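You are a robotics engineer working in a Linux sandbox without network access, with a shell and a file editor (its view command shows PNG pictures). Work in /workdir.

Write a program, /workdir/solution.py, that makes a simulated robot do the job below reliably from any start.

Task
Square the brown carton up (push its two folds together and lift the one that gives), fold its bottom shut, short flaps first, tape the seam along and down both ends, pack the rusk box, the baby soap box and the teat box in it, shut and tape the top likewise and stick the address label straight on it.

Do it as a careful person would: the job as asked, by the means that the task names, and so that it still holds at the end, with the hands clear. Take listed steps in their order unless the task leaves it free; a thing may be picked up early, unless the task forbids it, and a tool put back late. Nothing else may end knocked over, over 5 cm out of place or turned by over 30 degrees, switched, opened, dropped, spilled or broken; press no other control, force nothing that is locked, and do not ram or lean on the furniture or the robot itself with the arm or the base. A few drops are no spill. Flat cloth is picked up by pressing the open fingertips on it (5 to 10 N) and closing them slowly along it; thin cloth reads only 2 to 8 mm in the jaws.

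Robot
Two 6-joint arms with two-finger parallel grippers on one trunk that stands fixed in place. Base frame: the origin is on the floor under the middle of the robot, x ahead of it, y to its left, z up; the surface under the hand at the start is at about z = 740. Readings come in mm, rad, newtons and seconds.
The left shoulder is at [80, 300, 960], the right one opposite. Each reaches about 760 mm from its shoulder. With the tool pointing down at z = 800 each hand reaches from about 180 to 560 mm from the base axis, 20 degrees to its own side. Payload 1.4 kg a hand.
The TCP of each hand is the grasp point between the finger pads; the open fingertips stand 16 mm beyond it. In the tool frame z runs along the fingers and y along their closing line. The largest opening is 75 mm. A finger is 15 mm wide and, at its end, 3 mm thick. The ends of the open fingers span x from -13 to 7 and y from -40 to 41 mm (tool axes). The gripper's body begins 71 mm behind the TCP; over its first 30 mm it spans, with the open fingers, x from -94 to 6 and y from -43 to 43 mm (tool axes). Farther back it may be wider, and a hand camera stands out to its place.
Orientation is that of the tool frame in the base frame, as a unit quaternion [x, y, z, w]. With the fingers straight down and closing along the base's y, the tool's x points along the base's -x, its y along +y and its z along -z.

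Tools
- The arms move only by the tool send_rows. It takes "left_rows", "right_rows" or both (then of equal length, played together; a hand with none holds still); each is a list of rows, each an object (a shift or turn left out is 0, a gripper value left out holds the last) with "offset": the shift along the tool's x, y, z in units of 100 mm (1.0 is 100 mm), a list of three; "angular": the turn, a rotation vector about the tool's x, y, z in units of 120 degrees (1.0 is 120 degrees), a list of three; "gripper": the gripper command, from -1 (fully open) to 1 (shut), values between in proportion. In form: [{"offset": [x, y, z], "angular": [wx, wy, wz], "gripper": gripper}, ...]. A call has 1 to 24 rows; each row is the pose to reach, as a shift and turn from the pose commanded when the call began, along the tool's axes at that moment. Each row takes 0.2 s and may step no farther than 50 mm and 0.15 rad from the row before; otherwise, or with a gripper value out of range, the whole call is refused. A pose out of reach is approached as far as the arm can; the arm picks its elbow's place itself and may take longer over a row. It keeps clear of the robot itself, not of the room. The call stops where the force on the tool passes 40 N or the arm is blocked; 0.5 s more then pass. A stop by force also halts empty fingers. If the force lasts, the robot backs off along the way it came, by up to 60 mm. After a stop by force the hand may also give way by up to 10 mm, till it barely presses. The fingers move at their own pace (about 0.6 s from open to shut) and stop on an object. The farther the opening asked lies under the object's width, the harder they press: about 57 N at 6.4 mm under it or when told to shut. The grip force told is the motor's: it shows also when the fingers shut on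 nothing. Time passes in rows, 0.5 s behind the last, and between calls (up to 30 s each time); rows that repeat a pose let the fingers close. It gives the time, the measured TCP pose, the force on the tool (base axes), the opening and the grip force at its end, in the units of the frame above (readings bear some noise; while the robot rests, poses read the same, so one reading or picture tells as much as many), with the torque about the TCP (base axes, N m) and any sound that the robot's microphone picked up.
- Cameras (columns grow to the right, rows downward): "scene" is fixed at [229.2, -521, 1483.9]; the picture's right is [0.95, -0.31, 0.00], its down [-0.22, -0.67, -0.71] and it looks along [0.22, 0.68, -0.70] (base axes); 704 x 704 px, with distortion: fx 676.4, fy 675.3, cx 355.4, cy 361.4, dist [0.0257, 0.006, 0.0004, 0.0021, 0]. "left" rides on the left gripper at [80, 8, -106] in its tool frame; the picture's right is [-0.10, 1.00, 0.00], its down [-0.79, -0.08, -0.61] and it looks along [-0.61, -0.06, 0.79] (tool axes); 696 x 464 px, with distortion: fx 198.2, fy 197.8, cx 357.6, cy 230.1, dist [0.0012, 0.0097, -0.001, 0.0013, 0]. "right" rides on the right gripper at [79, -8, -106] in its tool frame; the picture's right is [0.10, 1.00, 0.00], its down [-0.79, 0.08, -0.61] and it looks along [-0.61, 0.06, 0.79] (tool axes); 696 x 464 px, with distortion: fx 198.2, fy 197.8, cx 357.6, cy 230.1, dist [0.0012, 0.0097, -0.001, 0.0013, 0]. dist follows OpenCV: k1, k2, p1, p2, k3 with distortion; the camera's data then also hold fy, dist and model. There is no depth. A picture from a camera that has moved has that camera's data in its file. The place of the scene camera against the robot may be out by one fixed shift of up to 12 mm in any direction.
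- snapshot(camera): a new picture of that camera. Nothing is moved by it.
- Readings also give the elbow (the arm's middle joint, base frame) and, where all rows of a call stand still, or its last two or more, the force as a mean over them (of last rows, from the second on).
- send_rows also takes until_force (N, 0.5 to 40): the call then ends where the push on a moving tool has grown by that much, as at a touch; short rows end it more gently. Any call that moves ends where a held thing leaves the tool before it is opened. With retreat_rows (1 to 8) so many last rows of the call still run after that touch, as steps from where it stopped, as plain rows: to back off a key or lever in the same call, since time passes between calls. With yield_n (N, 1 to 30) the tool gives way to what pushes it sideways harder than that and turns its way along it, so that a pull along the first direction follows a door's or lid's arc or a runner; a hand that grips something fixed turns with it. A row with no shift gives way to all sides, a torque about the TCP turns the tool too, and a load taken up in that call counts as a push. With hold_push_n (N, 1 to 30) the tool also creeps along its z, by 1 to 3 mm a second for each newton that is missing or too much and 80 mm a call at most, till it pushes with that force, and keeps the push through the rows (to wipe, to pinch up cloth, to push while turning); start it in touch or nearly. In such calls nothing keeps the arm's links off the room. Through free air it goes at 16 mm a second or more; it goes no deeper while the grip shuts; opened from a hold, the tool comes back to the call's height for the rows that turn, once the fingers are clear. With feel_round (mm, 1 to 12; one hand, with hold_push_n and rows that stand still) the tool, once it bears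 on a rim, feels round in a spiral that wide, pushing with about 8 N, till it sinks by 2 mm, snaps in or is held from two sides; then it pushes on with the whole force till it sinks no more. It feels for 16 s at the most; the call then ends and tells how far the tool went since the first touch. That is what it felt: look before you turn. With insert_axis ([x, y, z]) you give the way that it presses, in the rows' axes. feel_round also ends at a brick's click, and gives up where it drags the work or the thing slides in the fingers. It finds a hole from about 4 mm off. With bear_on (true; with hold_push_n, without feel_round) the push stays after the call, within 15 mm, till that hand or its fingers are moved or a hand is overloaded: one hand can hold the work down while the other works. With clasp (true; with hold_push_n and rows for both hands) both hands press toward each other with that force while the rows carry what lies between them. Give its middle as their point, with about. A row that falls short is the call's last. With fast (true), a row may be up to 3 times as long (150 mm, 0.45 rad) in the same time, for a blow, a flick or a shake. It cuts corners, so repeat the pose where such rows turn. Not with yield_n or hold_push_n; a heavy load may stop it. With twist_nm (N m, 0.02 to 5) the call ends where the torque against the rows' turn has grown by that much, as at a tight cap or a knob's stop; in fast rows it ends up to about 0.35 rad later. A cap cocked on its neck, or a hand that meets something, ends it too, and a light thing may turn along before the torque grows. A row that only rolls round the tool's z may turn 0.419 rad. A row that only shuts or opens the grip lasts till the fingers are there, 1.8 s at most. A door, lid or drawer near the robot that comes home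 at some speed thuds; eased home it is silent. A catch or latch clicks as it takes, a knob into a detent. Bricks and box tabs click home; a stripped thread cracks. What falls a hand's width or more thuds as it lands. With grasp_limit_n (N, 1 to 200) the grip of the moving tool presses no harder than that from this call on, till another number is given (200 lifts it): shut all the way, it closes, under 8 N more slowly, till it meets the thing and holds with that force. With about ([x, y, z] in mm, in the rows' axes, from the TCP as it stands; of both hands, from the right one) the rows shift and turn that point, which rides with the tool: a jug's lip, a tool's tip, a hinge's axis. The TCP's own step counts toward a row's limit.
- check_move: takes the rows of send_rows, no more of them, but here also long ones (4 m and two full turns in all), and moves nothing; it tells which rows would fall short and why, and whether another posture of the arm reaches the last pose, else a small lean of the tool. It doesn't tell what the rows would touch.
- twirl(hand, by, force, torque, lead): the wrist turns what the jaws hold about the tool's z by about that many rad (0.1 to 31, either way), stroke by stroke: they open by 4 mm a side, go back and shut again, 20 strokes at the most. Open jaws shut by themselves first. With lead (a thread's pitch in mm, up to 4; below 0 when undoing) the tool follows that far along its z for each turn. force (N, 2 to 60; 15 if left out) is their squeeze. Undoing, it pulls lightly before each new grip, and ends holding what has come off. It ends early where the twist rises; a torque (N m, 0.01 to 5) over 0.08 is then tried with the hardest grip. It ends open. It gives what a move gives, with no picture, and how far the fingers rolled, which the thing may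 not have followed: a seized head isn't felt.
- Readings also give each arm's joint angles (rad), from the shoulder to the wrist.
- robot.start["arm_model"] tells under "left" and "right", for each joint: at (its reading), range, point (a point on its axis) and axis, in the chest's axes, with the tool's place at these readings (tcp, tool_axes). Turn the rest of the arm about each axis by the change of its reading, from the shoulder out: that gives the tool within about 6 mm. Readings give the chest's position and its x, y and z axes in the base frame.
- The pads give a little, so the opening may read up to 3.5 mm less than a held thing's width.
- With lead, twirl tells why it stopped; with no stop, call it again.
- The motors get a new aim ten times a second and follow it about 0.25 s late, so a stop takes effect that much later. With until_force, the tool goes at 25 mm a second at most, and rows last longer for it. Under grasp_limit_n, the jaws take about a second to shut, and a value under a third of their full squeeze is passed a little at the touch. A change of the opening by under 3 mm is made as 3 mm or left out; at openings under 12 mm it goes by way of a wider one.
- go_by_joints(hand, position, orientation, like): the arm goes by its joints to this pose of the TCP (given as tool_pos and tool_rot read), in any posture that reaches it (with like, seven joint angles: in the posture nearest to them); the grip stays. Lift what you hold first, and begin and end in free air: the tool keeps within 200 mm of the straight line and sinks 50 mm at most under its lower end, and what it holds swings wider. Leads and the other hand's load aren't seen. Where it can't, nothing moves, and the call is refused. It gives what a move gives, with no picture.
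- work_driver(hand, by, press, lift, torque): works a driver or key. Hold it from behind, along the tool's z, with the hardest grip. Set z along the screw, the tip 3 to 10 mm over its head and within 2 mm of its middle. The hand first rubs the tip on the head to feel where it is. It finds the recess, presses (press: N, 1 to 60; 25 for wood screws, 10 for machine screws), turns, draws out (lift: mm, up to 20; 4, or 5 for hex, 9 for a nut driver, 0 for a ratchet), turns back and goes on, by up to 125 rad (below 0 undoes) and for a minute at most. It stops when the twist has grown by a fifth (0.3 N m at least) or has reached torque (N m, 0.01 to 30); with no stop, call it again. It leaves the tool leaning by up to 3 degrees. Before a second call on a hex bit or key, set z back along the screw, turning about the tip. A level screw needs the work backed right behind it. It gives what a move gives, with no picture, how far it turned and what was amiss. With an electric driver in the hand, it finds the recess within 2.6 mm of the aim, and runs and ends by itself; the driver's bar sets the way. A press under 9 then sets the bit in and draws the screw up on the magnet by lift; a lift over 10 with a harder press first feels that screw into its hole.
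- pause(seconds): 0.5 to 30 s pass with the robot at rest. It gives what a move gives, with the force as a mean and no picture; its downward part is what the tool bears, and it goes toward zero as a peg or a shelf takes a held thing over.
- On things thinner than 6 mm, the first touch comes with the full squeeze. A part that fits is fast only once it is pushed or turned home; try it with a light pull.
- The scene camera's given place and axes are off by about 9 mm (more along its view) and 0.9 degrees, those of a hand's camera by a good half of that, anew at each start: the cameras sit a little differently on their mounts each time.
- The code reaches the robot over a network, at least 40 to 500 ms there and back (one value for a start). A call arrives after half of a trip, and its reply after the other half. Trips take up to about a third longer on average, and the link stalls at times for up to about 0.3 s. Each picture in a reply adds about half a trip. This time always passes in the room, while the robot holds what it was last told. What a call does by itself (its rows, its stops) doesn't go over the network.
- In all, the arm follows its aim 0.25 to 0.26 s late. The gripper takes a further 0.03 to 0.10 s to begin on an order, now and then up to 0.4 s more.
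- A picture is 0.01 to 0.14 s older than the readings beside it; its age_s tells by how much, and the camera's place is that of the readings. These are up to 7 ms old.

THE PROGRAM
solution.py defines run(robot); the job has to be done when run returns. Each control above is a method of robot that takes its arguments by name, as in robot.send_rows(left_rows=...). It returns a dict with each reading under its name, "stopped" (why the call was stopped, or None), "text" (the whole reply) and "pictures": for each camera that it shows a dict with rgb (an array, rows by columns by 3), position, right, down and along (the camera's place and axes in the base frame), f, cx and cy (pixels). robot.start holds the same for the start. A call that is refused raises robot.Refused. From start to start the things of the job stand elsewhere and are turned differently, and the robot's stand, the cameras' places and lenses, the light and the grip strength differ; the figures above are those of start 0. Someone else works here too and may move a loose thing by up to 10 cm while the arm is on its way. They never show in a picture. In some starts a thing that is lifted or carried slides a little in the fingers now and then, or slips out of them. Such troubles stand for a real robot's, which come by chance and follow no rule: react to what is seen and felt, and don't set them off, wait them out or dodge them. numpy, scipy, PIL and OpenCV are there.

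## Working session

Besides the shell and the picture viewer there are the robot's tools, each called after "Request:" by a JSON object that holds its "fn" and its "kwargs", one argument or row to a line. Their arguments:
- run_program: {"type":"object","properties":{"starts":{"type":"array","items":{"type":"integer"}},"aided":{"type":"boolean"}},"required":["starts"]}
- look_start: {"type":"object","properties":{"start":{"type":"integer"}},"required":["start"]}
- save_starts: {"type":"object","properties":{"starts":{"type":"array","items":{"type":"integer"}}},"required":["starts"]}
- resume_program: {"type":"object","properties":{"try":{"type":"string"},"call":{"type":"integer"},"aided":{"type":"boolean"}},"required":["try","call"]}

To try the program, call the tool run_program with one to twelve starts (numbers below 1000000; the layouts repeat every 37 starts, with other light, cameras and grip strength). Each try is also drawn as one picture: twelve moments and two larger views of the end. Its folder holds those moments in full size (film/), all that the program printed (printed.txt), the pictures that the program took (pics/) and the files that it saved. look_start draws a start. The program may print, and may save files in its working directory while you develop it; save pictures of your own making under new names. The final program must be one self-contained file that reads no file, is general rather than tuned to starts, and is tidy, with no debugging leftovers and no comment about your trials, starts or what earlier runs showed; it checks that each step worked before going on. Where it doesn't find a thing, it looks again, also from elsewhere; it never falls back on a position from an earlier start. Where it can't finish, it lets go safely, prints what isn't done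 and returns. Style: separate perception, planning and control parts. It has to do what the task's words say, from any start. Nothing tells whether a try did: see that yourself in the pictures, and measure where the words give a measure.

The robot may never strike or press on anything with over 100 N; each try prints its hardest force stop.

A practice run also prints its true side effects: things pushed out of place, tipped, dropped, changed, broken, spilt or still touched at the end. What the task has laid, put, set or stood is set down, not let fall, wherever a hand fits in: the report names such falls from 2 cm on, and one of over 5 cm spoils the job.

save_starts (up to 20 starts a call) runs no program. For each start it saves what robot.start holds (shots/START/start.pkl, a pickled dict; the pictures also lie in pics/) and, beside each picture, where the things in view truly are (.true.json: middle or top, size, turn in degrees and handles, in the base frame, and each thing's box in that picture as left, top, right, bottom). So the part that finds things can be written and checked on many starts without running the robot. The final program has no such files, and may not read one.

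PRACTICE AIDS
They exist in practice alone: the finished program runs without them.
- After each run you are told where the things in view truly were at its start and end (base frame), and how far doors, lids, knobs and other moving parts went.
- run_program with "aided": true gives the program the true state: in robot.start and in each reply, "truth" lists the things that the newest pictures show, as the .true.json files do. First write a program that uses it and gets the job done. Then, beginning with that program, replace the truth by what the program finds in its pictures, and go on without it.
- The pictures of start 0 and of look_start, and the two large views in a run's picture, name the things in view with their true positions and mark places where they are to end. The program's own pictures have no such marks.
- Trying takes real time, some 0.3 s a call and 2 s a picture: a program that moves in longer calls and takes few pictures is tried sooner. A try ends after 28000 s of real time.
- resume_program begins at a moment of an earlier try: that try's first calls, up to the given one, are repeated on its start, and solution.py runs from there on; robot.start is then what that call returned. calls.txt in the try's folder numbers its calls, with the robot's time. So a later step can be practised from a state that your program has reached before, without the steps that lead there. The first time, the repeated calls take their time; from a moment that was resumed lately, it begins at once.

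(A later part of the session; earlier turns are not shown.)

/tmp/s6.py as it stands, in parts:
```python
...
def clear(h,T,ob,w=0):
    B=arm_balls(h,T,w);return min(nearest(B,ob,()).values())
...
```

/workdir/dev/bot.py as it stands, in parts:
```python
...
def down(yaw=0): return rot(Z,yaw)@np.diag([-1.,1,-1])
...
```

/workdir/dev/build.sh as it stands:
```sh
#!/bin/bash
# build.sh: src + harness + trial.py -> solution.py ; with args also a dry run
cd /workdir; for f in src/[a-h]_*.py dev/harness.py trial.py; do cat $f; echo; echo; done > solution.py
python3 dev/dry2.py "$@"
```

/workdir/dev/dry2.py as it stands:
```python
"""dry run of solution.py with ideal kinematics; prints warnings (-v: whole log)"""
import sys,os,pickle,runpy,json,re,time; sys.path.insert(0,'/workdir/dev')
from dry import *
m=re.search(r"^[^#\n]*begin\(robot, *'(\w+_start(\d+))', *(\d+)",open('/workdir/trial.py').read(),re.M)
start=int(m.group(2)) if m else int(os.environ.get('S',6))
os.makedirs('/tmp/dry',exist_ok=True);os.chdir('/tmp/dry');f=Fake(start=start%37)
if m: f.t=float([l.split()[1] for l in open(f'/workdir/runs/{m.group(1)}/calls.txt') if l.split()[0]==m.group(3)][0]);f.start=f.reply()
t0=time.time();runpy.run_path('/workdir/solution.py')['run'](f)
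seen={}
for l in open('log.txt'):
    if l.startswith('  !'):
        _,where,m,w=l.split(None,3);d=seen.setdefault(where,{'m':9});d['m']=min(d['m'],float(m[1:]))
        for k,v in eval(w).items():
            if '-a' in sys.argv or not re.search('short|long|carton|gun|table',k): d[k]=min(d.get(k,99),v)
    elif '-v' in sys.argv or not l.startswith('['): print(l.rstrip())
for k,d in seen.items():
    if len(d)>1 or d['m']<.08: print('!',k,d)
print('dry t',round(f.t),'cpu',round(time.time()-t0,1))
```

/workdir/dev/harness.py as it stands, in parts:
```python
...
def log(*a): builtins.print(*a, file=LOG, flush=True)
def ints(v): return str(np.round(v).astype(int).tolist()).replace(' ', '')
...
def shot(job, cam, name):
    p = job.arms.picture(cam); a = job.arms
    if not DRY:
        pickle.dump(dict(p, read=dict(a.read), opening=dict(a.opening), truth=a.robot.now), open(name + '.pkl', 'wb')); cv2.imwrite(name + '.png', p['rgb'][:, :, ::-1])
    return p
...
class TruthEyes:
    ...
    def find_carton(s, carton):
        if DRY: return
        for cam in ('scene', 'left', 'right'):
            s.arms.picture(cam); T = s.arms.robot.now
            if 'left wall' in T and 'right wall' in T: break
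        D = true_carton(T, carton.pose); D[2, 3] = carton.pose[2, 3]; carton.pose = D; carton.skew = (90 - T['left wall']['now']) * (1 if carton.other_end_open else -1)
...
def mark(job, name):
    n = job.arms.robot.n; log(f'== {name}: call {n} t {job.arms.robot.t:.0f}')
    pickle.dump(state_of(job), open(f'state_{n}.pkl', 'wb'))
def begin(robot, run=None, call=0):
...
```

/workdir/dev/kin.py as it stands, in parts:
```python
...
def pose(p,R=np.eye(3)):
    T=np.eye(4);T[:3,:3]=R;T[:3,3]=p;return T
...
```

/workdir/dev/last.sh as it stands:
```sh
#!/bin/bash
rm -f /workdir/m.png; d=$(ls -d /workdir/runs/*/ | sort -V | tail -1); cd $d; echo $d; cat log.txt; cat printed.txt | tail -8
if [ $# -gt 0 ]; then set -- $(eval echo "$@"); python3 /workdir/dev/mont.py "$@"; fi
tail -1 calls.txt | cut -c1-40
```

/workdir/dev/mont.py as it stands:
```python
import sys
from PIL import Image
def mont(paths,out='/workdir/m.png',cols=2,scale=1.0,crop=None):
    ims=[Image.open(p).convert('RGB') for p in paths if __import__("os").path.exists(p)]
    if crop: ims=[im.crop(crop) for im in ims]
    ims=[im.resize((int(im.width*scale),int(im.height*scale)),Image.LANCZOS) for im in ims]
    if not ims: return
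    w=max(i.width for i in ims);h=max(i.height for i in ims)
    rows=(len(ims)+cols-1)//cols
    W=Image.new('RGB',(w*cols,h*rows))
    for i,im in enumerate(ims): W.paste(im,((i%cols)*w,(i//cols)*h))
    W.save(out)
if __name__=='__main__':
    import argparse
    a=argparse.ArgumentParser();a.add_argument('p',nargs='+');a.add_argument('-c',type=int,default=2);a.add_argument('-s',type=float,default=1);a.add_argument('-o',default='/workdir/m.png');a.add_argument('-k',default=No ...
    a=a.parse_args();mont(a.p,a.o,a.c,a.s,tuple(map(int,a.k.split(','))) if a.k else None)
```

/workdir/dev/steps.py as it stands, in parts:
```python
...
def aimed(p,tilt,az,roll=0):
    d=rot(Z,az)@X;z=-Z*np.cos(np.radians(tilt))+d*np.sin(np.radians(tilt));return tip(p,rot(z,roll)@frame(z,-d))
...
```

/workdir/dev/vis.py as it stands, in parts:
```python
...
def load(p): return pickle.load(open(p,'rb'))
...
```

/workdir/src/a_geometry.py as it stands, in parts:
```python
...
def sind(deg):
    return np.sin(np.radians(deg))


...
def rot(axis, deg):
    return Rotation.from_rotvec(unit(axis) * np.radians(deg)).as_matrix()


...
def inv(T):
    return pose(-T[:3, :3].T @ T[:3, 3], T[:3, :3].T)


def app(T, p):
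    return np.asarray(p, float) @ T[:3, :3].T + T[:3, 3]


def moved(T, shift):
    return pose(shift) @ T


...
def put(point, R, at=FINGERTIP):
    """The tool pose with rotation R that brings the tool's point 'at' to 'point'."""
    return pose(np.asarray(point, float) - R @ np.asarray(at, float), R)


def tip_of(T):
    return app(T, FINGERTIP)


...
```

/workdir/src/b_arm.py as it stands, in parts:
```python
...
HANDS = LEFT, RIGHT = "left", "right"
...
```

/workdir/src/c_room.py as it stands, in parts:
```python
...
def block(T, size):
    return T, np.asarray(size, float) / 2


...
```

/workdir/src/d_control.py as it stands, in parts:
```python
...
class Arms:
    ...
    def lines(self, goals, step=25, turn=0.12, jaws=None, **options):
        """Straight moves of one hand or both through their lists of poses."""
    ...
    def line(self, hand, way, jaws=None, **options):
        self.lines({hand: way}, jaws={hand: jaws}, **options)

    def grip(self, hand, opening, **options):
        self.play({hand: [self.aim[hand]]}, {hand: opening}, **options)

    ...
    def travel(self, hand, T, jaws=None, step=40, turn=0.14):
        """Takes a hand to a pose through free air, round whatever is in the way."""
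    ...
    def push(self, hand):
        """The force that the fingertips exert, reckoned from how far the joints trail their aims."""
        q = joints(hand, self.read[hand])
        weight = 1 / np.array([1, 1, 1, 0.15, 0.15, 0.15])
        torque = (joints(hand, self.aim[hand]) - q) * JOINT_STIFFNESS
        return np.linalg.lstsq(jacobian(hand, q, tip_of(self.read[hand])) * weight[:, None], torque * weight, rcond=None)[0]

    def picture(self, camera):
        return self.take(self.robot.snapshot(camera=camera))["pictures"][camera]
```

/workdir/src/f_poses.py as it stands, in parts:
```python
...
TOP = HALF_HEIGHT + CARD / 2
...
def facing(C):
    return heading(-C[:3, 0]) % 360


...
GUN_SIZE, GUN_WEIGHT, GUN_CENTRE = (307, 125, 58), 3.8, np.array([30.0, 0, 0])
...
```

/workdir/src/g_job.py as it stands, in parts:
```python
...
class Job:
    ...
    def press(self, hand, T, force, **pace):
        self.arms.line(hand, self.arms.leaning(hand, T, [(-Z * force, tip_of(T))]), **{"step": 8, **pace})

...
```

Request:
{"fn": "resume_program", "kwargs": {
  "try": "069_start6",
  "call": 364,
  "aided": true
}}

```text
start 6: the program ran to its end; ended at 776 s after 16 calls; force stops 0; side effects: parcel label is still touched; picture: runs/070_start6/film.png
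truly, at the start (base frame, mm): brown carton middle [386.0, -45.0, 742.0], turned -90.0 degrees; rusk box middle [286.0, 178.0, 760.0], turned -86.0 degrees; brown carton inside top [341.0, -45.0, 818.0], turned -90.0 degrees; baby soap box middle [391.0, 177.0, 756.0], turned -88.0 degrees; teat box middle [388.0, 361.0, 760.0], turned -171.0 degrees; address label middle [520.0, 190.0, 815.0], turned -90.0 degrees; brown carton left bottom flap middle [301.0, -10.0, 748.0], turned to 0.0 degrees (shut 90.0, open 0.0); brown carton front bottom flap middle [297.0, -45.0, 742.0], turned to 0.0 degrees (shut 90.0, open 0.0); brown carton left wall middle [386.0, -10.0, 748.0], turned to 2.0 degrees (shut 90.0, open 0.0); brown carton back bottom flap middle [297.0, -195.0, 751.0], turned to 0.0 degrees (shut 90.0, open 0.0); brown carton back wall middle [386.0, -195.0, 751.0], turned to 178.0 degrees (shut 90.0, open 0.0); brown carton left top flap middle [471.0, -10.0, 748.0], turned to 0.0 degrees (shut 90.0, open 0.0); brown carton right bottom flap middle [301.0, -230.0, 744.0], turned to -0.0 degrees (shut 90.0, open 0.0); brown carton front top flap middle [475.0, -45.0, 742.0], turned to 0.0 degrees (shut 90.0, open 0.0); brown carton right wall middle [386.0, -230.0, 744.0], turned to 2.0 degrees (shut 90.0, open 0.0); label feeder middle [546.0, 190.0, 777.0], turned -90.0 degrees
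truly, at the end (base frame, mm): brown carton middle [416.0, -129.0, 792.0], turned 137.0 degrees; address label middle [438.0, 191.0, 917.0], turned -92.0 degrees; brown carton front top flap middle [441.0, -101.0, 843.0], turned to 90.2 degrees (shut 90.0, open 0.0); brown carton right top flap middle [414.0, -23.0, 839.0], turned to 89.9 degrees (shut 90.0, open 0.0); brown carton back top flap middle [494.0, -44.0, 843.0], turned to 90.2 degrees (shut 90.0, open 0.0); brown carton left top flap middle [522.0, -122.0, 839.0], turned to 89.9 degrees (shut 90.0, open 0.0); brown carton right wall middle [386.0, 3.0, 792.0], turned to 90.2 degrees (shut 90.0, open 0.0); brown carton back wall middle [520.0, -16.0, 792.0], turned to 89.8 degrees (shut 90.0, open 0.0); brown carton front bottom flap middle [441.0, -101.0, 742.0], turned to 90.0 degrees (shut 90.0, open 0.0); brown carton left wall middle [550.0, -148.0, 792.0], turned to 90.2 degrees (shut 90.0, open 0.0); label feeder middle [546.0, 190.0, 777.0], turned -90.0 degrees; carton leaflet middle [736.0, -66.0, 873.0], turned -88.0 degrees; blue tape gun middle [397.0, -439.0, 769.0], turned -96.0 degrees
truly, parts that move: brown carton left bottom flap turns from 90 (shut) to 0 (open) degrees: 0 at the start, 0 to 0 on the way, 0 at the end; brown carton front bottom flap turns from 90 (shut) to 0 (open) degrees: 0 at the start, 0 to 90 on the way, 90 at the end; brown carton left wall turns from 90 (shut) to 0 (open) degrees: 2 at the start, 2 to 90.2 on the way, 90.2 at the end; brown carton back bottom flap turns from 90 (shut) to 0 (open) degrees: 0 at the start, 0 to 0 on the way, 0 at the end; brown carton back wall turns from 90 (shut) to 0 (open) degrees: 178 at the start, 89.7 to 178 on the way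, 89.8 at the end; brown carton left top flap turns from 90 (shut) to 0 (open) degrees: 0 at the start, -2.2 to 97.2 on the way, 89.9 at the end; brown carton right bottom flap turns from 90 (shut) to 0 (open) degrees: -0 at the start, -0 to -0 on the way, -0 at the end; brown carton front top flap turns from 90 (shut) to 0 (open) degrees: 0 at the start, -2.1 to 90.3 on the way, 90.2 at the end
```

```bash
cd /workdir; dev/last.sh top.png before_left.png shut_left.png b_right.png c_right.png c_left.png -c 2 -s 1 | cut -c1-200
```

```text
/workdir/runs/070_start6/
[761] 369 before tip [438,189,814] w36.0 {'centre': [520.0, 190.0, 815.0], 'yaw': -90.0, 'tilt': 0, 'foot_top_z': [814.0, 816.0]}
[766] 372 shut tip [483,190,823] w0.3 {'centre': [522.0, 190.0, 824.0], 'yaw': -90.0, 'tilt': 1, 'foot_top_z': [815.0, 833.0]}
[768] 374 a tip [453,189,821] w0.3 {'centre': [492.0, 190.0, 822.0], 'yaw': -92.0, 'tilt': 10, 'foot_top_z': [812.0, 832.0]}
[771] 376 b tip [421,188,855] w0.3 {'centre': [457.0, 190.0, 840.0], 'yaw': -92.0, 'tilt': 27, 'foot_top_z': [815.0, 866.0]}
[774] 380 c tip [410,189,944] w0.3 {'centre': [438.0, 191.0, 917.0], 'yaw': -92.0, 'tilt': 43, 'foot_top_z': [880.0, 954.0]}
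== held: call 380 t 774
380 775.6 s snapshot
```

View /workdir/m.png

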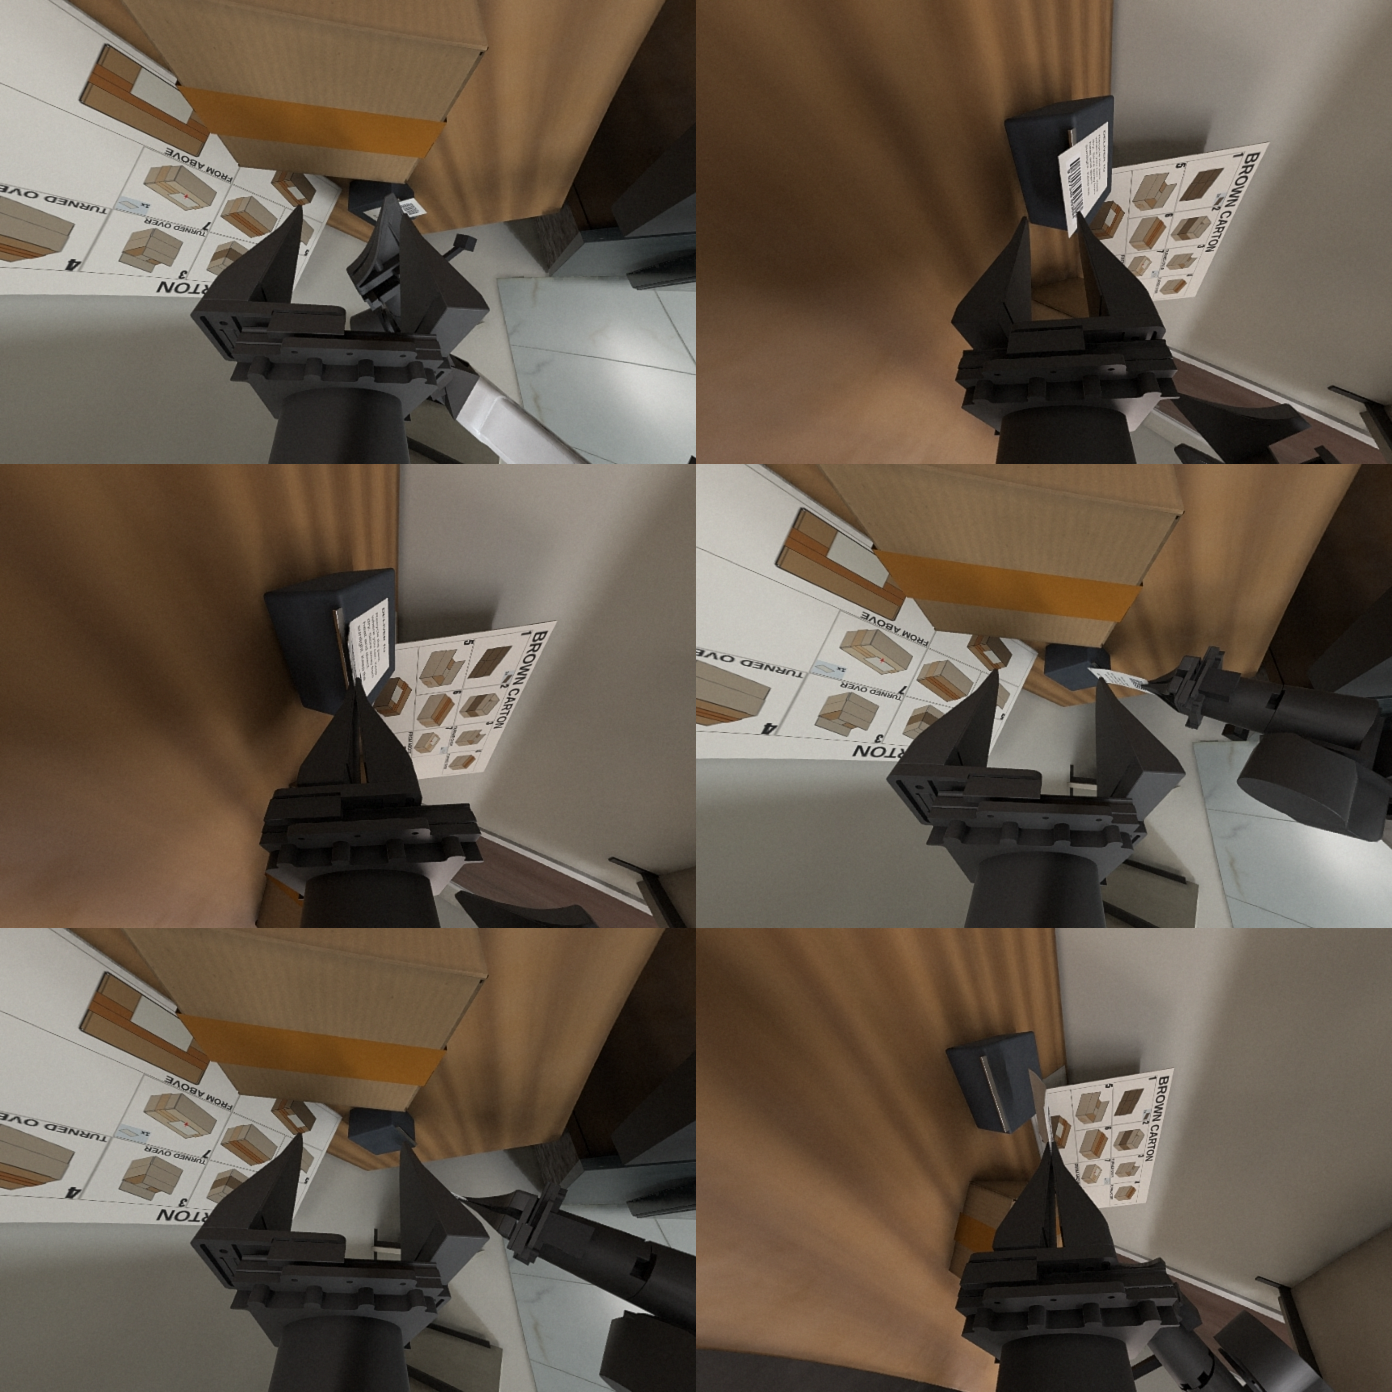

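```bash
cd /workdir; cat > trial.py <<'E'
def lab(job, tag, *cams):
    for c in cams: shot(job, c, tag + '_' + c)
    a = job.arms; t = a.robot.now.get('address label'); Ci = inv(job.room.carton.pose)
    log(f'[{a.robot.t:.0f}] {a.robot.n}', tag, *[ints(app(Ci, tip_of(a.read[h])) - Z * TOP) for h in HANDS], f'w{a.opening[LEFT]:.1f}', t and (ints(app(Ci, t['centre']) - Z * TOP), t['yaw'], t['tilt'], t['foot_top_z']), *a.heard); a.heard.clear()
def trial(robot):
    job = begin(robot, '070_start6', 380); arms = job.arms
    job.eyes.find_carton(job.room.carton); C = job.room.carton.pose; log(facing(C))
    del job.room.things['label']
    rub = lambda x, y, z=0: C @ put((x, y - 30, TOP + z), aimed(25, 110), (7, 0, 16))
    hold = lambda x, z: C @ put((x, -30, TOP + z), aimed(60, 0, -90 * 0 + 90))
    arms.travel(RIGHT, rub(75, -50, 60), jaws=0)
    arms.load[LEFT] = np.array([(0, 0, 70, 45), (0, 0, 100, 40.)])
    arms.travel(LEFT, hold(-17, 100)); lab(job, 'above', 'right')
    arms.load[LEFT] = np.zeros((0, 4))
    for z in (66, 50, 30, 14, 7):
        arms.line(LEFT, hold(57 - np.sqrt(97 ** 2 - z ** 2), z), step=6); lab(job, f'z{z}', *(['right'] if z == 7 else []))
    arms.line(RIGHT, rub(45, 0, 15)); job.press(RIGHT, rub(45, 0), 6); lab(job, 'dab')
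    job.press(RIGHT, rub(0, 0), 6); lab(job, 'rub', 'right')
    arms.grip(LEFT, 14); lab(job, 'open', 'left')
    arms.line(LEFT, hold(-60, 9), step=4); lab(job, 'back1', 'left')
    arms.line(LEFT, hold(-100, 14), step=6); lab(job, 'back2', 'left')
    job.press(RIGHT, rub(-50, 0), 6); lab(job, 'rub2')
    arms.line(RIGHT, rub(0, 30, 70)); lab(job, 'done', 'right', 'left')
    mark(job, 'stuck')
E
dev/build.sh -a
```

```text
138.0
== stuck: call 403 t 805
! trial:1058 {'m': 0.47, 'l:other arm': -9}
! trial:1061 {'m': 0.6, 'l:carton': -25, 'l:near short': -2, 'l:near long': -2}
! press:707 {'m': 0.77, 'r:carton': -4, 'r:far short': -2, 'r:near long': 0, 'r:other arm': -3, 'r:near short': -2}
! trial:1064 {'m': 0.6, 'l:carton': -25, 'l:near short': -1, 'l:near long': 1, 'l:other arm': -3}
! trial:1065 {'m': 0.6, 'l:carton': 2, 'l:near short': 4, 'l:near long': 0}
! trial:1066 {'m': 0.56, 'l:carton': 5, 'l:near short': 6, 'l:near long': 3}
dry t 805 cpu 0.2
```

```bash
cd /workdir; sed -i 's/aimed(25, 110)/aimed(32, 135)/; s/rub(75, -50, 60)/rub(100, -50, 60)/' trial.py; dev/build.sh
```

```text
138.0
== stuck: call 403 t 806
! trial:1058 {'m': 0.47, 'l:other arm': 6}
! press:707 {'m': 0.58, 'r:other arm': 0}
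! trial:1064 {'m': 0.6, 'l:other arm': 0}
dry t 806 cpu 0.3
```

Request:
{"fn": "resume_program", "kwargs": {
  "try": "070_start6",
  "call": 380,
  "aided": true
}}

```text
start 6: the program ran to its end; ended at 811 s after 24 calls; force stops 0; side effects: none; picture: runs/071_start6/film.png
truly, at the start (base frame, mm): brown carton middle [386.0, -45.0, 742.0], turned -90.0 degrees; rusk box middle [286.0, 178.0, 760.0], turned -86.0 degrees; brown carton inside top [341.0, -45.0, 818.0], turned -90.0 degrees; baby soap box middle [391.0, 177.0, 756.0], turned -88.0 degrees; teat box middle [388.0, 361.0, 760.0], turned -171.0 degrees; address label middle [520.0, 190.0, 815.0], turned -90.0 degrees; brown carton left bottom flap middle [301.0, -10.0, 748.0], turned to 0.0 degrees (shut 90.0, open 0.0); brown carton front bottom flap middle [297.0, -45.0, 742.0], turned to 0.0 degrees (shut 90.0, open 0.0); brown carton left wall middle [386.0, -10.0, 748.0], turned to 2.0 degrees (shut 90.0, open 0.0); brown carton back bottom flap middle [297.0, -195.0, 751.0], turned to 0.0 degrees (shut 90.0, open 0.0); brown carton back wall middle [386.0, -195.0, 751.0], turned to 178.0 degrees (shut 90.0, open 0.0); brown carton left top flap middle [471.0, -10.0, 748.0], turned to 0.0 degrees (shut 90.0, open 0.0); brown carton right bottom flap middle [301.0, -230.0, 744.0], turned to -0.0 degrees (shut 90.0, open 0.0); brown carton front top flap middle [475.0, -45.0, 742.0], turned to 0.0 degrees (shut 90.0, open 0.0); brown carton right wall middle [386.0, -230.0, 744.0], turned to 2.0 degrees (shut 90.0, open 0.0); label feeder middle [546.0, 190.0, 777.0], turned -90.0 degrees
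truly, at the end (base frame, mm): brown carton middle [380.0, -80.0, 792.0], turned 137.0 degrees; rusk box middle [427.0, -67.0, 767.0], turned -45.0 degrees; address label middle [414.0, -44.0, 845.0], turned -135.0 degrees; brown carton right top flap middle [378.0, 26.0, 839.0], turned to 89.9 degrees (shut 90.0, open 0.0); brown carton front top flap middle [406.0, -52.0, 843.0], turned to 90.2 degrees (shut 90.0, open 0.0); brown carton left top flap middle [486.0, -74.0, 839.0], turned to 89.9 degrees (shut 90.0, open 0.0); brown carton back top flap middle [459.0, 4.0, 843.0], turned to 90.1 degrees (shut 90.0, open 0.0); brown carton right wall middle [351.0, 53.0, 792.0], turned to 90.2 degrees (shut 90.0, open 0.0); brown carton front bottom flap middle [406.0, -52.0, 742.0], turned to 90.0 degrees (shut 90.0, open 0.0); brown carton back wall middle [485.0, 32.0, 792.0], turned to 89.8 degrees (shut 90.0, open 0.0); brown carton left wall middle [514.0, -100.0, 792.0], turned to 90.2 degrees (shut 90.0, open 0.0); carton leaflet middle [736.0, -66.0, 873.0], turned -88.0 degrees; label feeder middle [546.0, 190.0, 777.0], turned -90.0 degrees; blue tape gun middle [397.0, -439.0, 769.0], turned -96.0 degrees
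truly, parts that move: brown carton left bottom flap turns from 90 (shut) to 0 (open) degrees: 0 at the start, 0 to 0 on the way, 0 at the end; brown carton front bottom flap turns from 90 (shut) to 0 (open) degrees: 0 at the start, 0 to 90 on the way, 90 at the end; brown carton left wall turns from 90 (shut) to 0 (open) degrees: 2 at the start, 2 to 90.2 on the way, 90.2 at the end; brown carton back bottom flap turns from 90 (shut) to 0 (open) degrees: 0 at the start, 0 to 0 on the way, 0 at the end; brown carton back wall turns from 90 (shut) to 0 (open) degrees: 178 at the start, 89.8 to 178 on the way, 89.8 at the end; brown carton left top flap turns from 90 (shut) to 0 (open) degrees: 0 at the start, 0 to 89.9 on the way, 89.9 at the end; brown carton right bottom flap turns from 90 (shut) to 0 (open) degrees: -0 at the start, -0 to 89.7 on the way, 89.7 at the end; brown carton front top flap turns from 90 (shut) to 0 (open) degrees: 0 at the start, 0 to 90.2 on the way, 90.2 at the end
```

```bash
cd /workdir; dev/last.sh z7_right.png rub_right.png open_left.png back1_left.png back2_left.png done_right.png -c 2 -s 1.5 -k 130,40,570,300 | cut -c1-200
```

```text
/workdir/runs/071_start6/
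137.0
[782] 384 above [-15,-30,103] [96,-75,65] w0.3 ('[13,-28,72]', -134.0, 43, [879.0, 954.0])
[784] 385 z66 [-14,-29,67] [96,-75,65] w0.3 ('[15,-29,38]', -134.0, 42, [845.0, 919.0])
[786] 386 z50 [-25,-30,51] [96,-75,65] w0.3 ('[9,-28,30]', -134.0, 31, [845.0, 903.0])
[788] 387 z30 [-34,-31,31] [96,-75,65] w0.3 ('[4,-28,20]', -134.0, 18, [845.0, 883.0])
[789] 388 z14 [-37,-31,17] [96,-75,65] w0.3 ('[3,-28,12]', -134.0, 5, [845.0, 869.0])
[791] 390 z7 [-37,-31,13] [96,-75,65] w0.3 ('[3,-28,10]', -134.0, 1, [845.0, 865.0])
[794] 392 dab [-37,-31,13] [39,-30,5] w0.3 ('[3,-28,10]', -134.0, 1, [845.0, 865.0])
[796] 394 rub [-37,-31,13] [24,-26,4] w0.3 ('[3,-28,10]', -134.0, 1, [845.0, 865.0])
[799] 396 open [-36,-31,13] [23,-25,4] w14.2 ('[1,-28,6]', -134.0, 1, [845.0, 858.0])
[802] 398 back1 [-57,-31,11] [20,-24,4] w14.2 ('[-4,-26,2]', -134.0, 1, [845.0, 849.0])
[804] 400 back2 [-100,-31,12] [20,-24,4] w14.2 ('[-4,-26,2]', -134.0, 1, [845.0, 849.0])
[808] 401 rub2 [-100,-31,12] [-36,-15,6] w14.2 ('[-59,-16,2]', -135.0, 1, [845.0, 849.0])
[809] 404 done [-100,-31,12] [-5,6,76] w14.2 ('[-59,-16,0]', -135.0, 0, [845.0, 845.0])
== stuck: call 404 t 809
404 810.1 s snapshot
```

View /workdir/m.png

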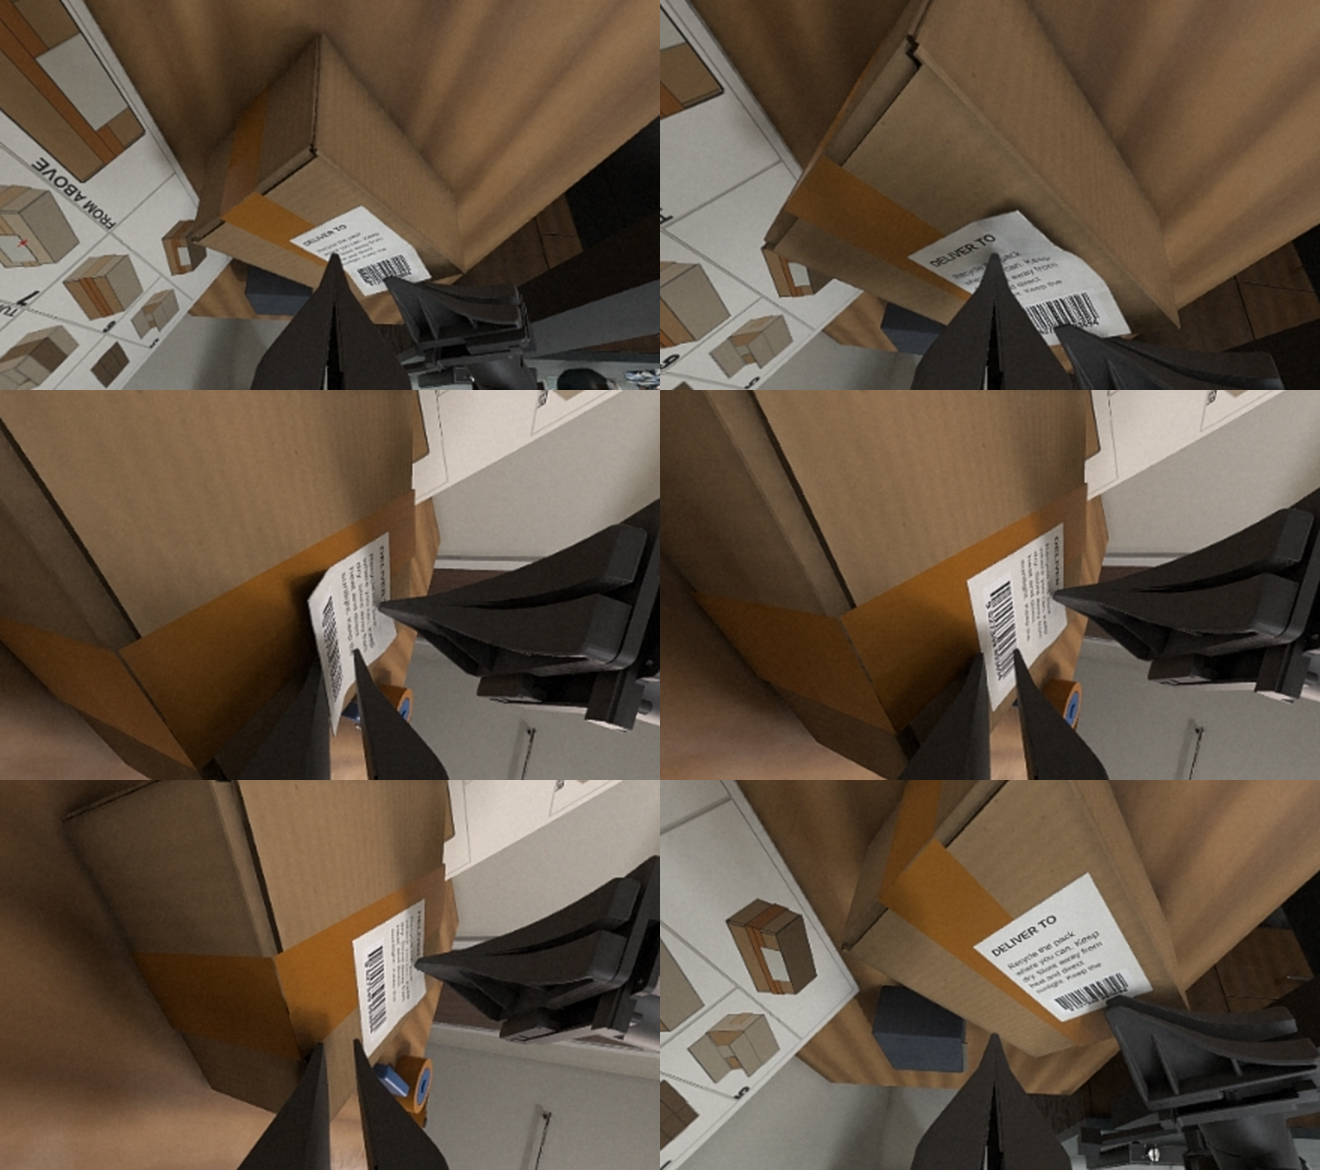

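```bash
cd /workdir; for r in 008 009 010; do echo "--- $r"; tail -n +4 runs/${r}_start6/solution.py | cut -c1-200; cat runs/${r}_start6/log.txt runs/${r}_start6/printed.txt 2>/dev/null | sed 's/  */ /g' | cut -c1-200 | head -14; done
```

```text
--- 008
    logto();b=Bot(robot)
    RL=rot(X,-20)@down(0); RR=rot(X,25)@down(0)
    x=386;yl=65;yr=-305
    b.track({'left':tip((x,yl+15,830),RL),'right':tip((x,yr-15,830),RR)},grip={'left':0,'right':0})
    b.track({'left':tip((x,yl+15,760),RL),'right':tip((x,yr-15,760),RR)})
    b.track({'left':tip((x,yl+15,743),RL),'right':tip((x,yr-15,740),RR)},step=5)
    for d in (6,2,-2,-6):
        b.track({'left':tip((x,yl+max(d,2),743),RL),'right':tip((x,yr-d,740),RR)},step=3); b.show(d); b.state()
    for a in (5,10,20,30,45,60,75,90):
        A=np.radians(a);r=140
        b.go('right',tip((x,yr+150-r*np.cos(A),740+r*np.sin(A)),RR),step=5);b.show(a);b.state('',f's{a:03d}')
    b.shift('right',[0,-60,30]);b.state('free','s200');b.pause(5);b.state('free')
[7.9] 6 | L [387. 77.2 758.5] err [1. 0.7 0.5] 0.5d F [-4.4 2.5 1.9] w 0.0 | R [ 385.1 -323.1 755. ] err [-0.9 -5.3 0.5] 0.9d F [ 3.8 -5.9 2.5] w 0.0
[7.9] bt=0 bw=178 fb=0 ft=0 lb=0 lt=0 lw=2 rb=-0 rw=2 brown carton:[386.0, -45.0, 742.0] y-90.0 t0 blue tape gun:[414.0, -451.0, 769.0] y-6.0 t0
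[9.8] 2 | L [386.7 74.8 758.3] err [0.7 2.3 0.3] 0.7d F [-4.5 2.3 2.3] w 0.0 | R [ 385.3 -321.5 755. ] err [-0.7 -7.7 0.5] 1.6d F [ 4. -7.6 3.9] w 0.0
[9.8] bb=0 bt=0 bw=178 fb=0 ft=0 lb=0 lt=0 lw=2 rb=-0 brown carton:[386.0, -45.0, 742.0] y-90.0 t0 blue tape gun:[414.0, -451.0, 769.0] y-6.0 t0
[11.7] -2 | L [386.7 74.7 758.3] err [0.7 2.2 0.3] 0.6d F [-5. 2.8 1.3] w 0.0 | R [ 385.2 -313.7 754.9] err [-0.8 -3.9 0.4] 0.8d F [ 3.2 -5.6 2.5] w 0.0
[11.7] bb=0 bt=0 bw=178 fb=0 ft=0 lb=0 lt=0 lw=2 rb=-0 brown carton:[386.0, -45.0, 742.0] y-90.0 t0 blue tape gun:[414.0, -451.0, 769.0] y-6.0 t0
[13.6] -6 | L [386.8 74.6 758.3] err [0.8 2.1 0.3] 0.6d F [-4.7 2.6 2.3] w 0.0 | R [ 385.3 -312.2 755.1] err [-0.7 -6.4 0.6] 1.3d F [ 3.7 -7. 3.2] w 0.0
[13.6] bb=0 bt=0 bw=178 fb=0 ft=0 lb=0 lt=0 lw=2 rb=-0 brown carton:[386.0, -45.0, 742.0] y-90.0 t0 blue tape gun:[414.0, -451.0, 769.0] y-6.0 t0
[15.6] 5 | L [386.7 74.6 758.3] err [0.7 2.1 0.3] 0.6d F [-3.9 2.8 2.4] w 0.0 | R [ 386.5 -306.5 763.7] err [ 0.5 -5.3 -3. ] 1.2d F [ 0.1 -2.2 -3.6] w 0.0
[15.6] bb=0 bt=0 bw=178 fb=0 ft=0 lb=0 lt=0 lw=2 rb=-0 brown carton:[387.0, -38.0, 743.0] y-90.0 t1 blue tape gun:[414.0, -451.0, 769.0] y-6.0 t0
[17.8] 10 | L [386.7 74.6 758.3] err [0.7 2.1 0.3] 0.6d F [-4. 3.8 3.6] w 0.0 | R [ 387.1 -305.6 775.4] err [ 1.1 -6. -3.4] 1.7d F [ 1.7 -3.7 -2.7] w 0.0
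[17.8] bb=0 bt=0 bw=178 fb=0 ft=0 lb=0 lt=0 lw=2 rb=-0 brown carton:[387.0, -38.0, 746.0] y-90.0 t2 blue tape gun:[414.0, -451.0, 769.0] y-6.0 t0
[20.3] 20 | L [386.7 74.7 758.3] err [0.7 2.2 0.3] 0.7d F [-4.9 2.9 3.8] w 0.0 | R [ 387.9 -302.9 798.2] err [ 1.9 -9.6 -4.2] 2.7d F [-3.5 -3. -1.3] w 0.0
[20.3] bb=0 bt=0 bw=178 fb=0 ft=0 lb=0 lt=0 lw=2 rb=-0 rw=2 brown carton:[387.0, -38.0, 753.0] y-90.0 t6 blue tape gun:[414.0, -451.0, 769.0] y-6.0 t0
--- 009
    logto();b=Bot(robot)
    x=386;yl=65;yr=-305
    # right camera low, looking at the fold from the robot's side
    b.track({'right':tip((x,yr-15,830),down(0))},grip={'right':75})
    for i,(p,R) in enumerate([((345,yr,770),rot(Y,-40)@down(0)),((310,yr+170,775),rot(Y,-45)@down(0)),((x,yr+30,775),rot(X,45)@down(90))]):
        T=tip(p,R);print(margin('right',T))
        if margin('right',T)[0]>0:
            b.go('right',[tip(np.add(p,[0,0,60]),R),T]);b.snap('right',f'a{i}');b.shift('right',[0,0,60])
(np.float64(0.2130973858498173), 2)
(np.float64(0.3290992841745486), 2)
(np.float64(0.1823323538605517), 5)
--- 010
    logto();b=Bot(robot)
    RL=rot(X,-35)@down(0)
    x=386;yl=65;yr=-305
    b.track({'left':tip((x,yl+10,830),RL),'right':tip((x,yr-15,830),down(0))},grip={'left':0,'right':0})
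    b.go('left',tip((x,yl+8,760),RL));b.go('left',tip((x,yl+8,744),RL),step=5);b.go('left',tip((x,yl+1,742),RL),step=5)
    for tilt,z in ((45,748),(45,751),(45,745),(0,745),(-15,745),(11,743)):
        RR=rot(X,tilt)@down(0)
        dy=b.truth['brown carton']['centre'][1]+45
        b.go('right',tip((x,yr+dy-15,775),RR));b.go('right',tip((x,yr+dy-12,z),RR),step=8);b.snap('right')
        brief(b,f'--- {tilt} {z}')
        for d in (0,12,24,36):
            b.track({'right':tip((x,yr+dy+d,z),RR),'left':tip((x,yl+1-d/3,742),RL)},step=4);brief(b,d)
        b.go('right',tip((x,yr+dy+36,z+12),RR),step=4);brief(b,'lift')
        if b.truth['right wall']['now']>3: break
        b.go('right',tip((x,yr+dy+36,z),RR),step=4)
        b.track({'right':tip((x,yr+dy-12,z),RR),'left':tip((x,yl+1,742),RL)},step=8)
STOP stopped in row 4 (left hand): the force on the tool passed its limit at 43 N (the readings are from after the stop); the commanded pose is now the measured one
STOP stopped in row 5 (left hand): the force on the tool passed its limit at 48 N (the readings are from after the stop); the commanded pose is now the measured one
[13] --- 45 748 | L tip[388.3 73.5 761.5] e[ 0.5 -0.2 0.3] F[0.9 1.4 8.2] | R tip[ 385.6 -316.9 759.1] e[-0.4 0.1 11.1] F[-6.2 2.6 11.8] | bw=178.0 lw=2.0 rw=2.0 [386.0, -45.0, 742.0] y-90.0 t0
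STOP stopped in row 6 (left hand): the force on the tool passed its limit at 47 N (the readings are from after the stop); the commanded pose is now the measured one
[16] 0 | L tip[387.8 73.8 760.4] e[0. 0. 0.] F[-7.7 3.2 16.6] | R tip[ 387.9 -310.4 760.4] e[0. 0. 0.] F[-3.5 2.3 3.1] | bw=178.0 lw=2.0 rw=2.0 [386.0, -45.0, 742.0] y-90.0 t0
STOP stopped in row 5 (left hand): the force on the tool passed its limit at 50 N (the readings are from after the stop); the commanded pose is now the measured one
[18] 12 | L tip[388.5 73.4 759.8] e[0. 0. 0.] F[-4.6 3.7 17. ] | R tip[ 389.1 -300.9 761.1] e[0. 0. 0.] F[-4.7 2.9 3.9] | bw=178.0 lw=2.0 rw=2.0 [386.0, -45.0, 742.0] y-90.0 t0
STOP stopped in row 6 (left hand): the force on the tool passed its limit at 45 N (the readings are from after the stop); the commanded pose is now the measured one
[20] 24 | L tip[389. 73.7 759. ] e[0. 0. 0.] F[-6.7 2.2 16.2] | R tip[ 389.9 -289.7 760.9] e[0. 0. 0.] F[-4.6 1.4 3.7] | bw=178.0 lw=2.0 rw=2.0 [386.0, -45.0, 742.0] y-90.0 t0
[22] 36 | L tip[382. 62.8 743.7] e[-4. 8.8 1.7] F[-3.5 15.4 24.9] | R tip[ 386.7 -268.9 749.3] e[0.7 0.1 1.3] F[-1. 0.4 4. ] | bw=178.0 lw=2.0 rw=2.0 [386.0, -45.0, 746.0] y-90.0 t2
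[24] lift | L tip[382. 62.8 743.6] e[-4. 8.8 1.6] F[-0.8 16.6 25.4] | R tip[ 385.9 -269.5 756.6] e[-0.1 -0.5 -3.4] F[ 5.3 -3.4 -4. ] | bw=178.0 lw=2.0 rw=2.0 [387.0, -45.0, 742.0] y-90.0 t0
[30] --- 45 751 | L tip[383. 64.6 744.2] e[-3. -1.4 2.2] F[ 0.4 9.1 16.8] | R tip[ 385.7 -319.7 752.7] e[-0.3 0.3 1.7] F[-2.8 1.7 5.1] | bw=178.0 lw=2.0 rw=2.0 [387.0, -48.0, 742.0] y-90.0 t0
[32] 0 | L tip[383. 64.6 744.2] e[-3. -1.4 2.2] F[ 1.6 8.5 17.4] | R tip[ 384.4 -308.8 748.7] e[-1.6 -0.8 -2.3] F[ 5.4 -3.8 -4.6] | bw=178.0 lw=2.0 rw=2.0 [387.0, -45.0, 742.0] y-90.0 t0
[34] 12 | L tip[382.4 63.9 744. ] e[-3.6 1.9 2. ] F[-1. 12.8 17.6] | R tip[ 385.4 -305.3 745.4] e[-0.6 -9.3 -5.6] F[ 3.5 -11.2 1.7] | bw=178.0 lw=2.0 rw=2.0 [386.0, -44.0, 743.0] y-90.0 t1
```

```bash
cd /workdir; sed 's/  */ /g' runs/010_start6/log.txt | tail -n +15 | grep -v '\] 0 \|\] 12 ' | sed 's/L tip[^F]*F/LF/; s/bw=[0-9.]* lw=[0-9.]* //' | cut -c1-170
```

```text
[35] 24 | LF[ 0.5 17. 18.4] | R tip[ 386. -301.3 741.6] e[ -0. -17.3 -9.4] F[ 1.3 -11.8 6.2] | rw=2.0 [386.0, -41.0, 746.0] y-90.0 t2
[37] 36 | LF[ 2.2 19.6 22.5] | R tip[ 386.1 -298.8 740.3] e[ 0.1 -26.8 -10.7] F[ 2.5 -21.3 10.4] | rw=2.0 [386.0, -40.0, 745.0] y-90.0 t2
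[38] lift | LF[ 1. 19.9 23.1] | R tip[ 389.1 -300. 741.7] e[ 3.1 -28. -21.3] F[ 4.2 -15. -4. ] | rw=2.0 [387.0, -41.0, 745.0] y-89.0 t2
[44] --- 45 745 | LF[ 0.5 5.9 14.5] | R tip[ 383.7 -319.1 742.6] e[-2.3 -3.1 -2.4] F[-4.5 0.8 2. ] | rw=2.0 [386.0, -44.0, 742.0] y-90.0 t0
[50] 24 | LF[-1.7 15.2 20.2] | R tip[ 382.7 -301. 739.7] e[ -3.3 -21. -5.3] F[ 2.7 -20.3 10.8] | rw=2.0 [387.0, -43.0, 742.0] y-90.0 t0
[51] 36 | LF[-0.8 20.1 23.6] | R tip[ 381.2 -298.4 738. ] e[ -4.8 -30.4 -7. ] F[ 1.4 -27.9 20.3] | rw=2.0 [387.0, -43.0, 742.0] y-90.0 t0
[53] lift | LF[ 0.5 20.3 24.4] | R tip[ 383.4 -299.5 740.5] e[ -2.6 -31.5 -16.5] F[ 1.7 -23. 8. ] | rw=2.0 [387.0, -43.0, 742.0] y-90.0 t0
[60] --- 0 745 | LF[ 1.3 5.7 14.3] | R tip[ 384.7 -317.2 743.3] e[-1.3 -1.2 -1.7] F[-0.4 0.7 1.9] | rw=2.0 [388.0, -44.0, 742.0] y-90.0 t0
[65] 24 | LF[ 1.1 17.4 20.4] | R tip[ 385.1 -303.5 743.2] e[ -0.9 -23.5 -1.8] F[ -4.1 -10.3 1.7] | rw=2.0 [388.0, -43.0, 742.0] y-90.0 t0
[67] 36 | LF[ 1.3 20.7 21.3] | R tip[ 386.4 -301.8 744.6] e[ 0.4 -33.8 -0.4] F[ -1.4 -13.3 0.2] | rw=2.0 [388.0, -42.0, 742.0] y-90.0 t0
[68] lift | LF[ 0.9 19.9 23.4] | R tip[ 386.3 -301.6 755.1] e[ 0.3 -33.6 -1.9] F[ 0.3 -12.7 -1.7] | rw=2.0 [387.0, -42.0, 745.0] y-90.0 t2
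[75] --- -15 745 | LF[ 0.9 8. 14.8] | R tip[ 385.4 -316.9 744.1] e[-0.6 -0.9 -0.9] F[-0.8 0.5 2.2] | rw=2.0 [387.0, -44.0, 742.0] y-90.0 t0
[80] 24 | LF[ 1.1 16.3 19.9] | R tip[ 384.5 -303.9 748.8] e[ -1.5 -23.9 3.8] F[ -3.6 -11.6 1. ] | rw=2.0 [386.0, -43.0, 743.0] y-90.0 t1
[82] 36 | LF[ 2.4 19.1 23. ] | R tip[ 382. -302.6 753.5] e[ -4. -34.6 8.5] F[ -2.4 -15.4 2.2] | rw=2.0 [385.0, -42.0, 745.0] y-90.0 t2
[83] lift | LF[ 0.8 20.2 22.4] | R tip[ 381.1 -302.4 763. ] e[ -4.9 -34.4 6. ] F[ 3.5 -12.9 -2.3] | rw=2.0 [384.0, -42.0, 747.0] y-90.0 t3
[90] --- 11 743 | LF[ 1.5 7.3 14.6] | R tip[ 384.8 -318.6 741.5] e[-1.2 -2.6 -1.5] F[-3.3 0.1 3.1] | rw=2.0 [384.0, -44.0, 742.0] y-90.0 t0
[96] 24 | LF[ 1.1 17. 19.9] | R tip[ 384.6 -302.9 739.3] e[ -1.4 -22.9 -3.7] F[ 2.6 -10.1 3.2] | rw=2.0 [384.0, -43.0, 742.0] y-90.0 t0
[97] 36 | LF[ 1.1 19.6 22.8] | R tip[ 384.9 -302.2 739.1] e[ -1.1 -34.2 -3.9] F[ 1.7 -13.3 4.8] | rw=2.0 [384.0, -43.0, 742.0] y-90.0 t0
[98] lift | LF[ 1.5 19. 22.4] | R tip[ 385.8 -301.8 747.4] e[ -0.2 -33.8 -7.6] F[ 1.2 -11.3 -4. ] | rw=2.0 [384.0, -43.0, 744.0] y-90.0 t1
```

```bash
cd /workdir; cat >> dev/harness.py <<'E'
def things_true(job):
    T = job.arms.robot.truth; c = T.get('brown carton')
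    for k, name in (('rusk box',) * 2, ('baby soap box',) * 2, ('teat box',) * 2, ('feeder', 'label feeder'), ('label', 'address label')):
        job.room.things[k] = block(pose(T[name]['centre'], rot(Z, T[name]['yaw'])), T[name]['size'])
    F = job.room.things['feeder'][0] @ pose((0, 0, 0), rot(Z, 90))
    job.room.things['leaflet'] = block(F @ pose((166, -256, 95), rot(Y, 28)), (6, 420, 300))
    job.room.things['gun'] = block(F @ pose((-132, -650, -8)), GUN_SIZE)
E
cat > trial.py <<'E'
def st(job, tag):
    a = job.arms; T = a.robot.now; c = T.get('brown carton', {}); w = next((abs(T[k]['now'] - o) for k, o in (('left wall', 0), ('right wall', 0), ('back wall', 180)) if k in T), 0)
    log(tag, *[f'{ints(tip_of(a.read[h])[1:])}F{ints(a.push(h)[1:])}' for h in HANDS], f'w{w:.0f} t{c.get("tilt")}'); return w
def trial(robot):
    job = begin(robot); arms = job.arms; things_true(job)
    RL = rot(X, -20) @ down(0); x = 460; yl = 65; yr = -305
    arms.travel(RIGHT, put((x, yr - 15, 830), down(0)), jaws=0)
    arms.travel(LEFT, put((x, yl + 10, 800), RL), jaws=0)
    arms.line(LEFT, [put((x, yl + 8, 760), RL), put((x, yl + 8, 741), RL)], step=8)
    for tilt, z, d in ((30, 750, 40), (30, 746, 40), (15, 746, 45), (0, 745, 45), (15, 746, 65), (-10, 746, 55)):
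        RR = rot(X, tilt) @ down(0); arms.picture('scene')
        dy = arms.robot.truth['back wall']['centre'][1] + 195
        arms.line(RIGHT, put((x, yr + dy - 15, 775), RR)); arms.line(RIGHT, put((x, yr + dy - 12, z), RR), step=8)
        log('---', tilt, z, d, dy)
        arms.lines({RIGHT: put((x, yr + 5 + d, z + 0.3 * d * sind(tilt) * 2), RR), LEFT: put((x, yl + 1 - d / 3, 742), RL)}, step=6); st(job, 'push')
        way = [arms.aim[RIGHT]]
        for h in (15, 40, 65, 90):
            way.append(moved(way[0], (0, h * h / 600, h))); arms.line(RIGHT, way[-1], step=6)
            if st(job, h) > 15: break
        arms.line(RIGHT, way[::-1], step=10)
        arms.lines({RIGHT: put((x, yr - 14, z + 2), RR), LEFT: put((x, yl + 4, 741), RL)}, step=10); st(job, 'back')
E
S=11 dev/build.sh
```

```text
--- 30 750 40 0.0
push [53,742]F[0,0] [-260,762]F[0,0] w2 t0
15 [53,742]F[0,0] [-260,777]F[0,0] w2 t0
40 [53,742]F[0,0] [-257,802]F[0,0] w2 t0
65 [53,742]F[0,0] [-253,827]F[0,0] w2 t0
90 [53,742]F[0,0] [-247,852]F[0,0] w2 t0
back [69,741]F[0,0] [-319,752]F[0,0] w2 t0
--- 30 746 40 0.0
push [53,742]F[0,0] [-260,758]F[0,0] w2 t0
15 [53,742]F[0,0] [-260,773]F[0,0] w2 t0
40 [53,742]F[0,0] [-257,798]F[0,0] w2 t0
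65 [53,742]F[0,0] [-253,823]F[0,0] w2 t0
90 [53,742]F[0,0] [-247,848]F[0,0] w2 t0
back [69,741]F[0,0] [-319,748]F[0,0] w2 t0
--- 15 746 45 0.0
push [51,742]F[0,0] [-255,753]F[0,0] w2 t0
15 [51,742]F[0,0] [-255,768]F[0,0] w2 t0
40 [51,742]F[0,0] [-252,793]F[0,0] w2 t0
65 [51,742]F[0,0] [-248,818]F[0,0] w2 t0
90 [51,742]F[0,0] [-242,843]F[0,0] w2 t0
back [69,741]F[0,0] [-319,748]F[0,0] w2 t0
--- 0 745 45 0.0
push [51,742]F[0,0] [-255,745]F[0,0] w2 t0
15 [51,742]F[0,0] [-255,760]F[0,0] w2 t0
40 [51,742]F[0,0] [-252,785]F[0,0] w2 t0
65 [51,742]F[0,0] [-248,810]F[0,0] w2 t0
90 [51,742]F[0,0] [-242,835]F[0,0] w2 t0
back [69,741]F[0,0] [-319,747]F[0,0] w2 t0
--- 15 746 65 0.0
push [44,742]F[0,0] [-235,756]F[0,0] w2 t0
15 [44,742]F[0,0] [-235,771]F[0,0] w2 t0
40 [44,742]F[0,0] [-232,796]F[0,0] w2 t0
65 [44,742]F[0,0] [-228,821]F[0,0] w2 t0
90 [44,742]F[0,0] [-222,846]F[0,0] w2 t0
back [69,741]F[0,0] [-319,748]F[0,0] w2 t0
--- -10 746 55 0.0
push [48,742]F[0,0] [-245,740]F[0,0] w2 t0
15 [48,742]F[0,0] [-245,755]F[0,0] w2 t0
40 [48,742]F[0,0] [-242,780]F[0,0] w2 t0
65 [48,742]F[0,0] [-238,805]F[0,0] w2 t0
90 [48,742]F[0,0] [-232,830]F[0,0] w2 t0
back [69,741]F[0,0] [-319,748]F[0,0] w2 t0
dry t 120 cpu 1.3
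```

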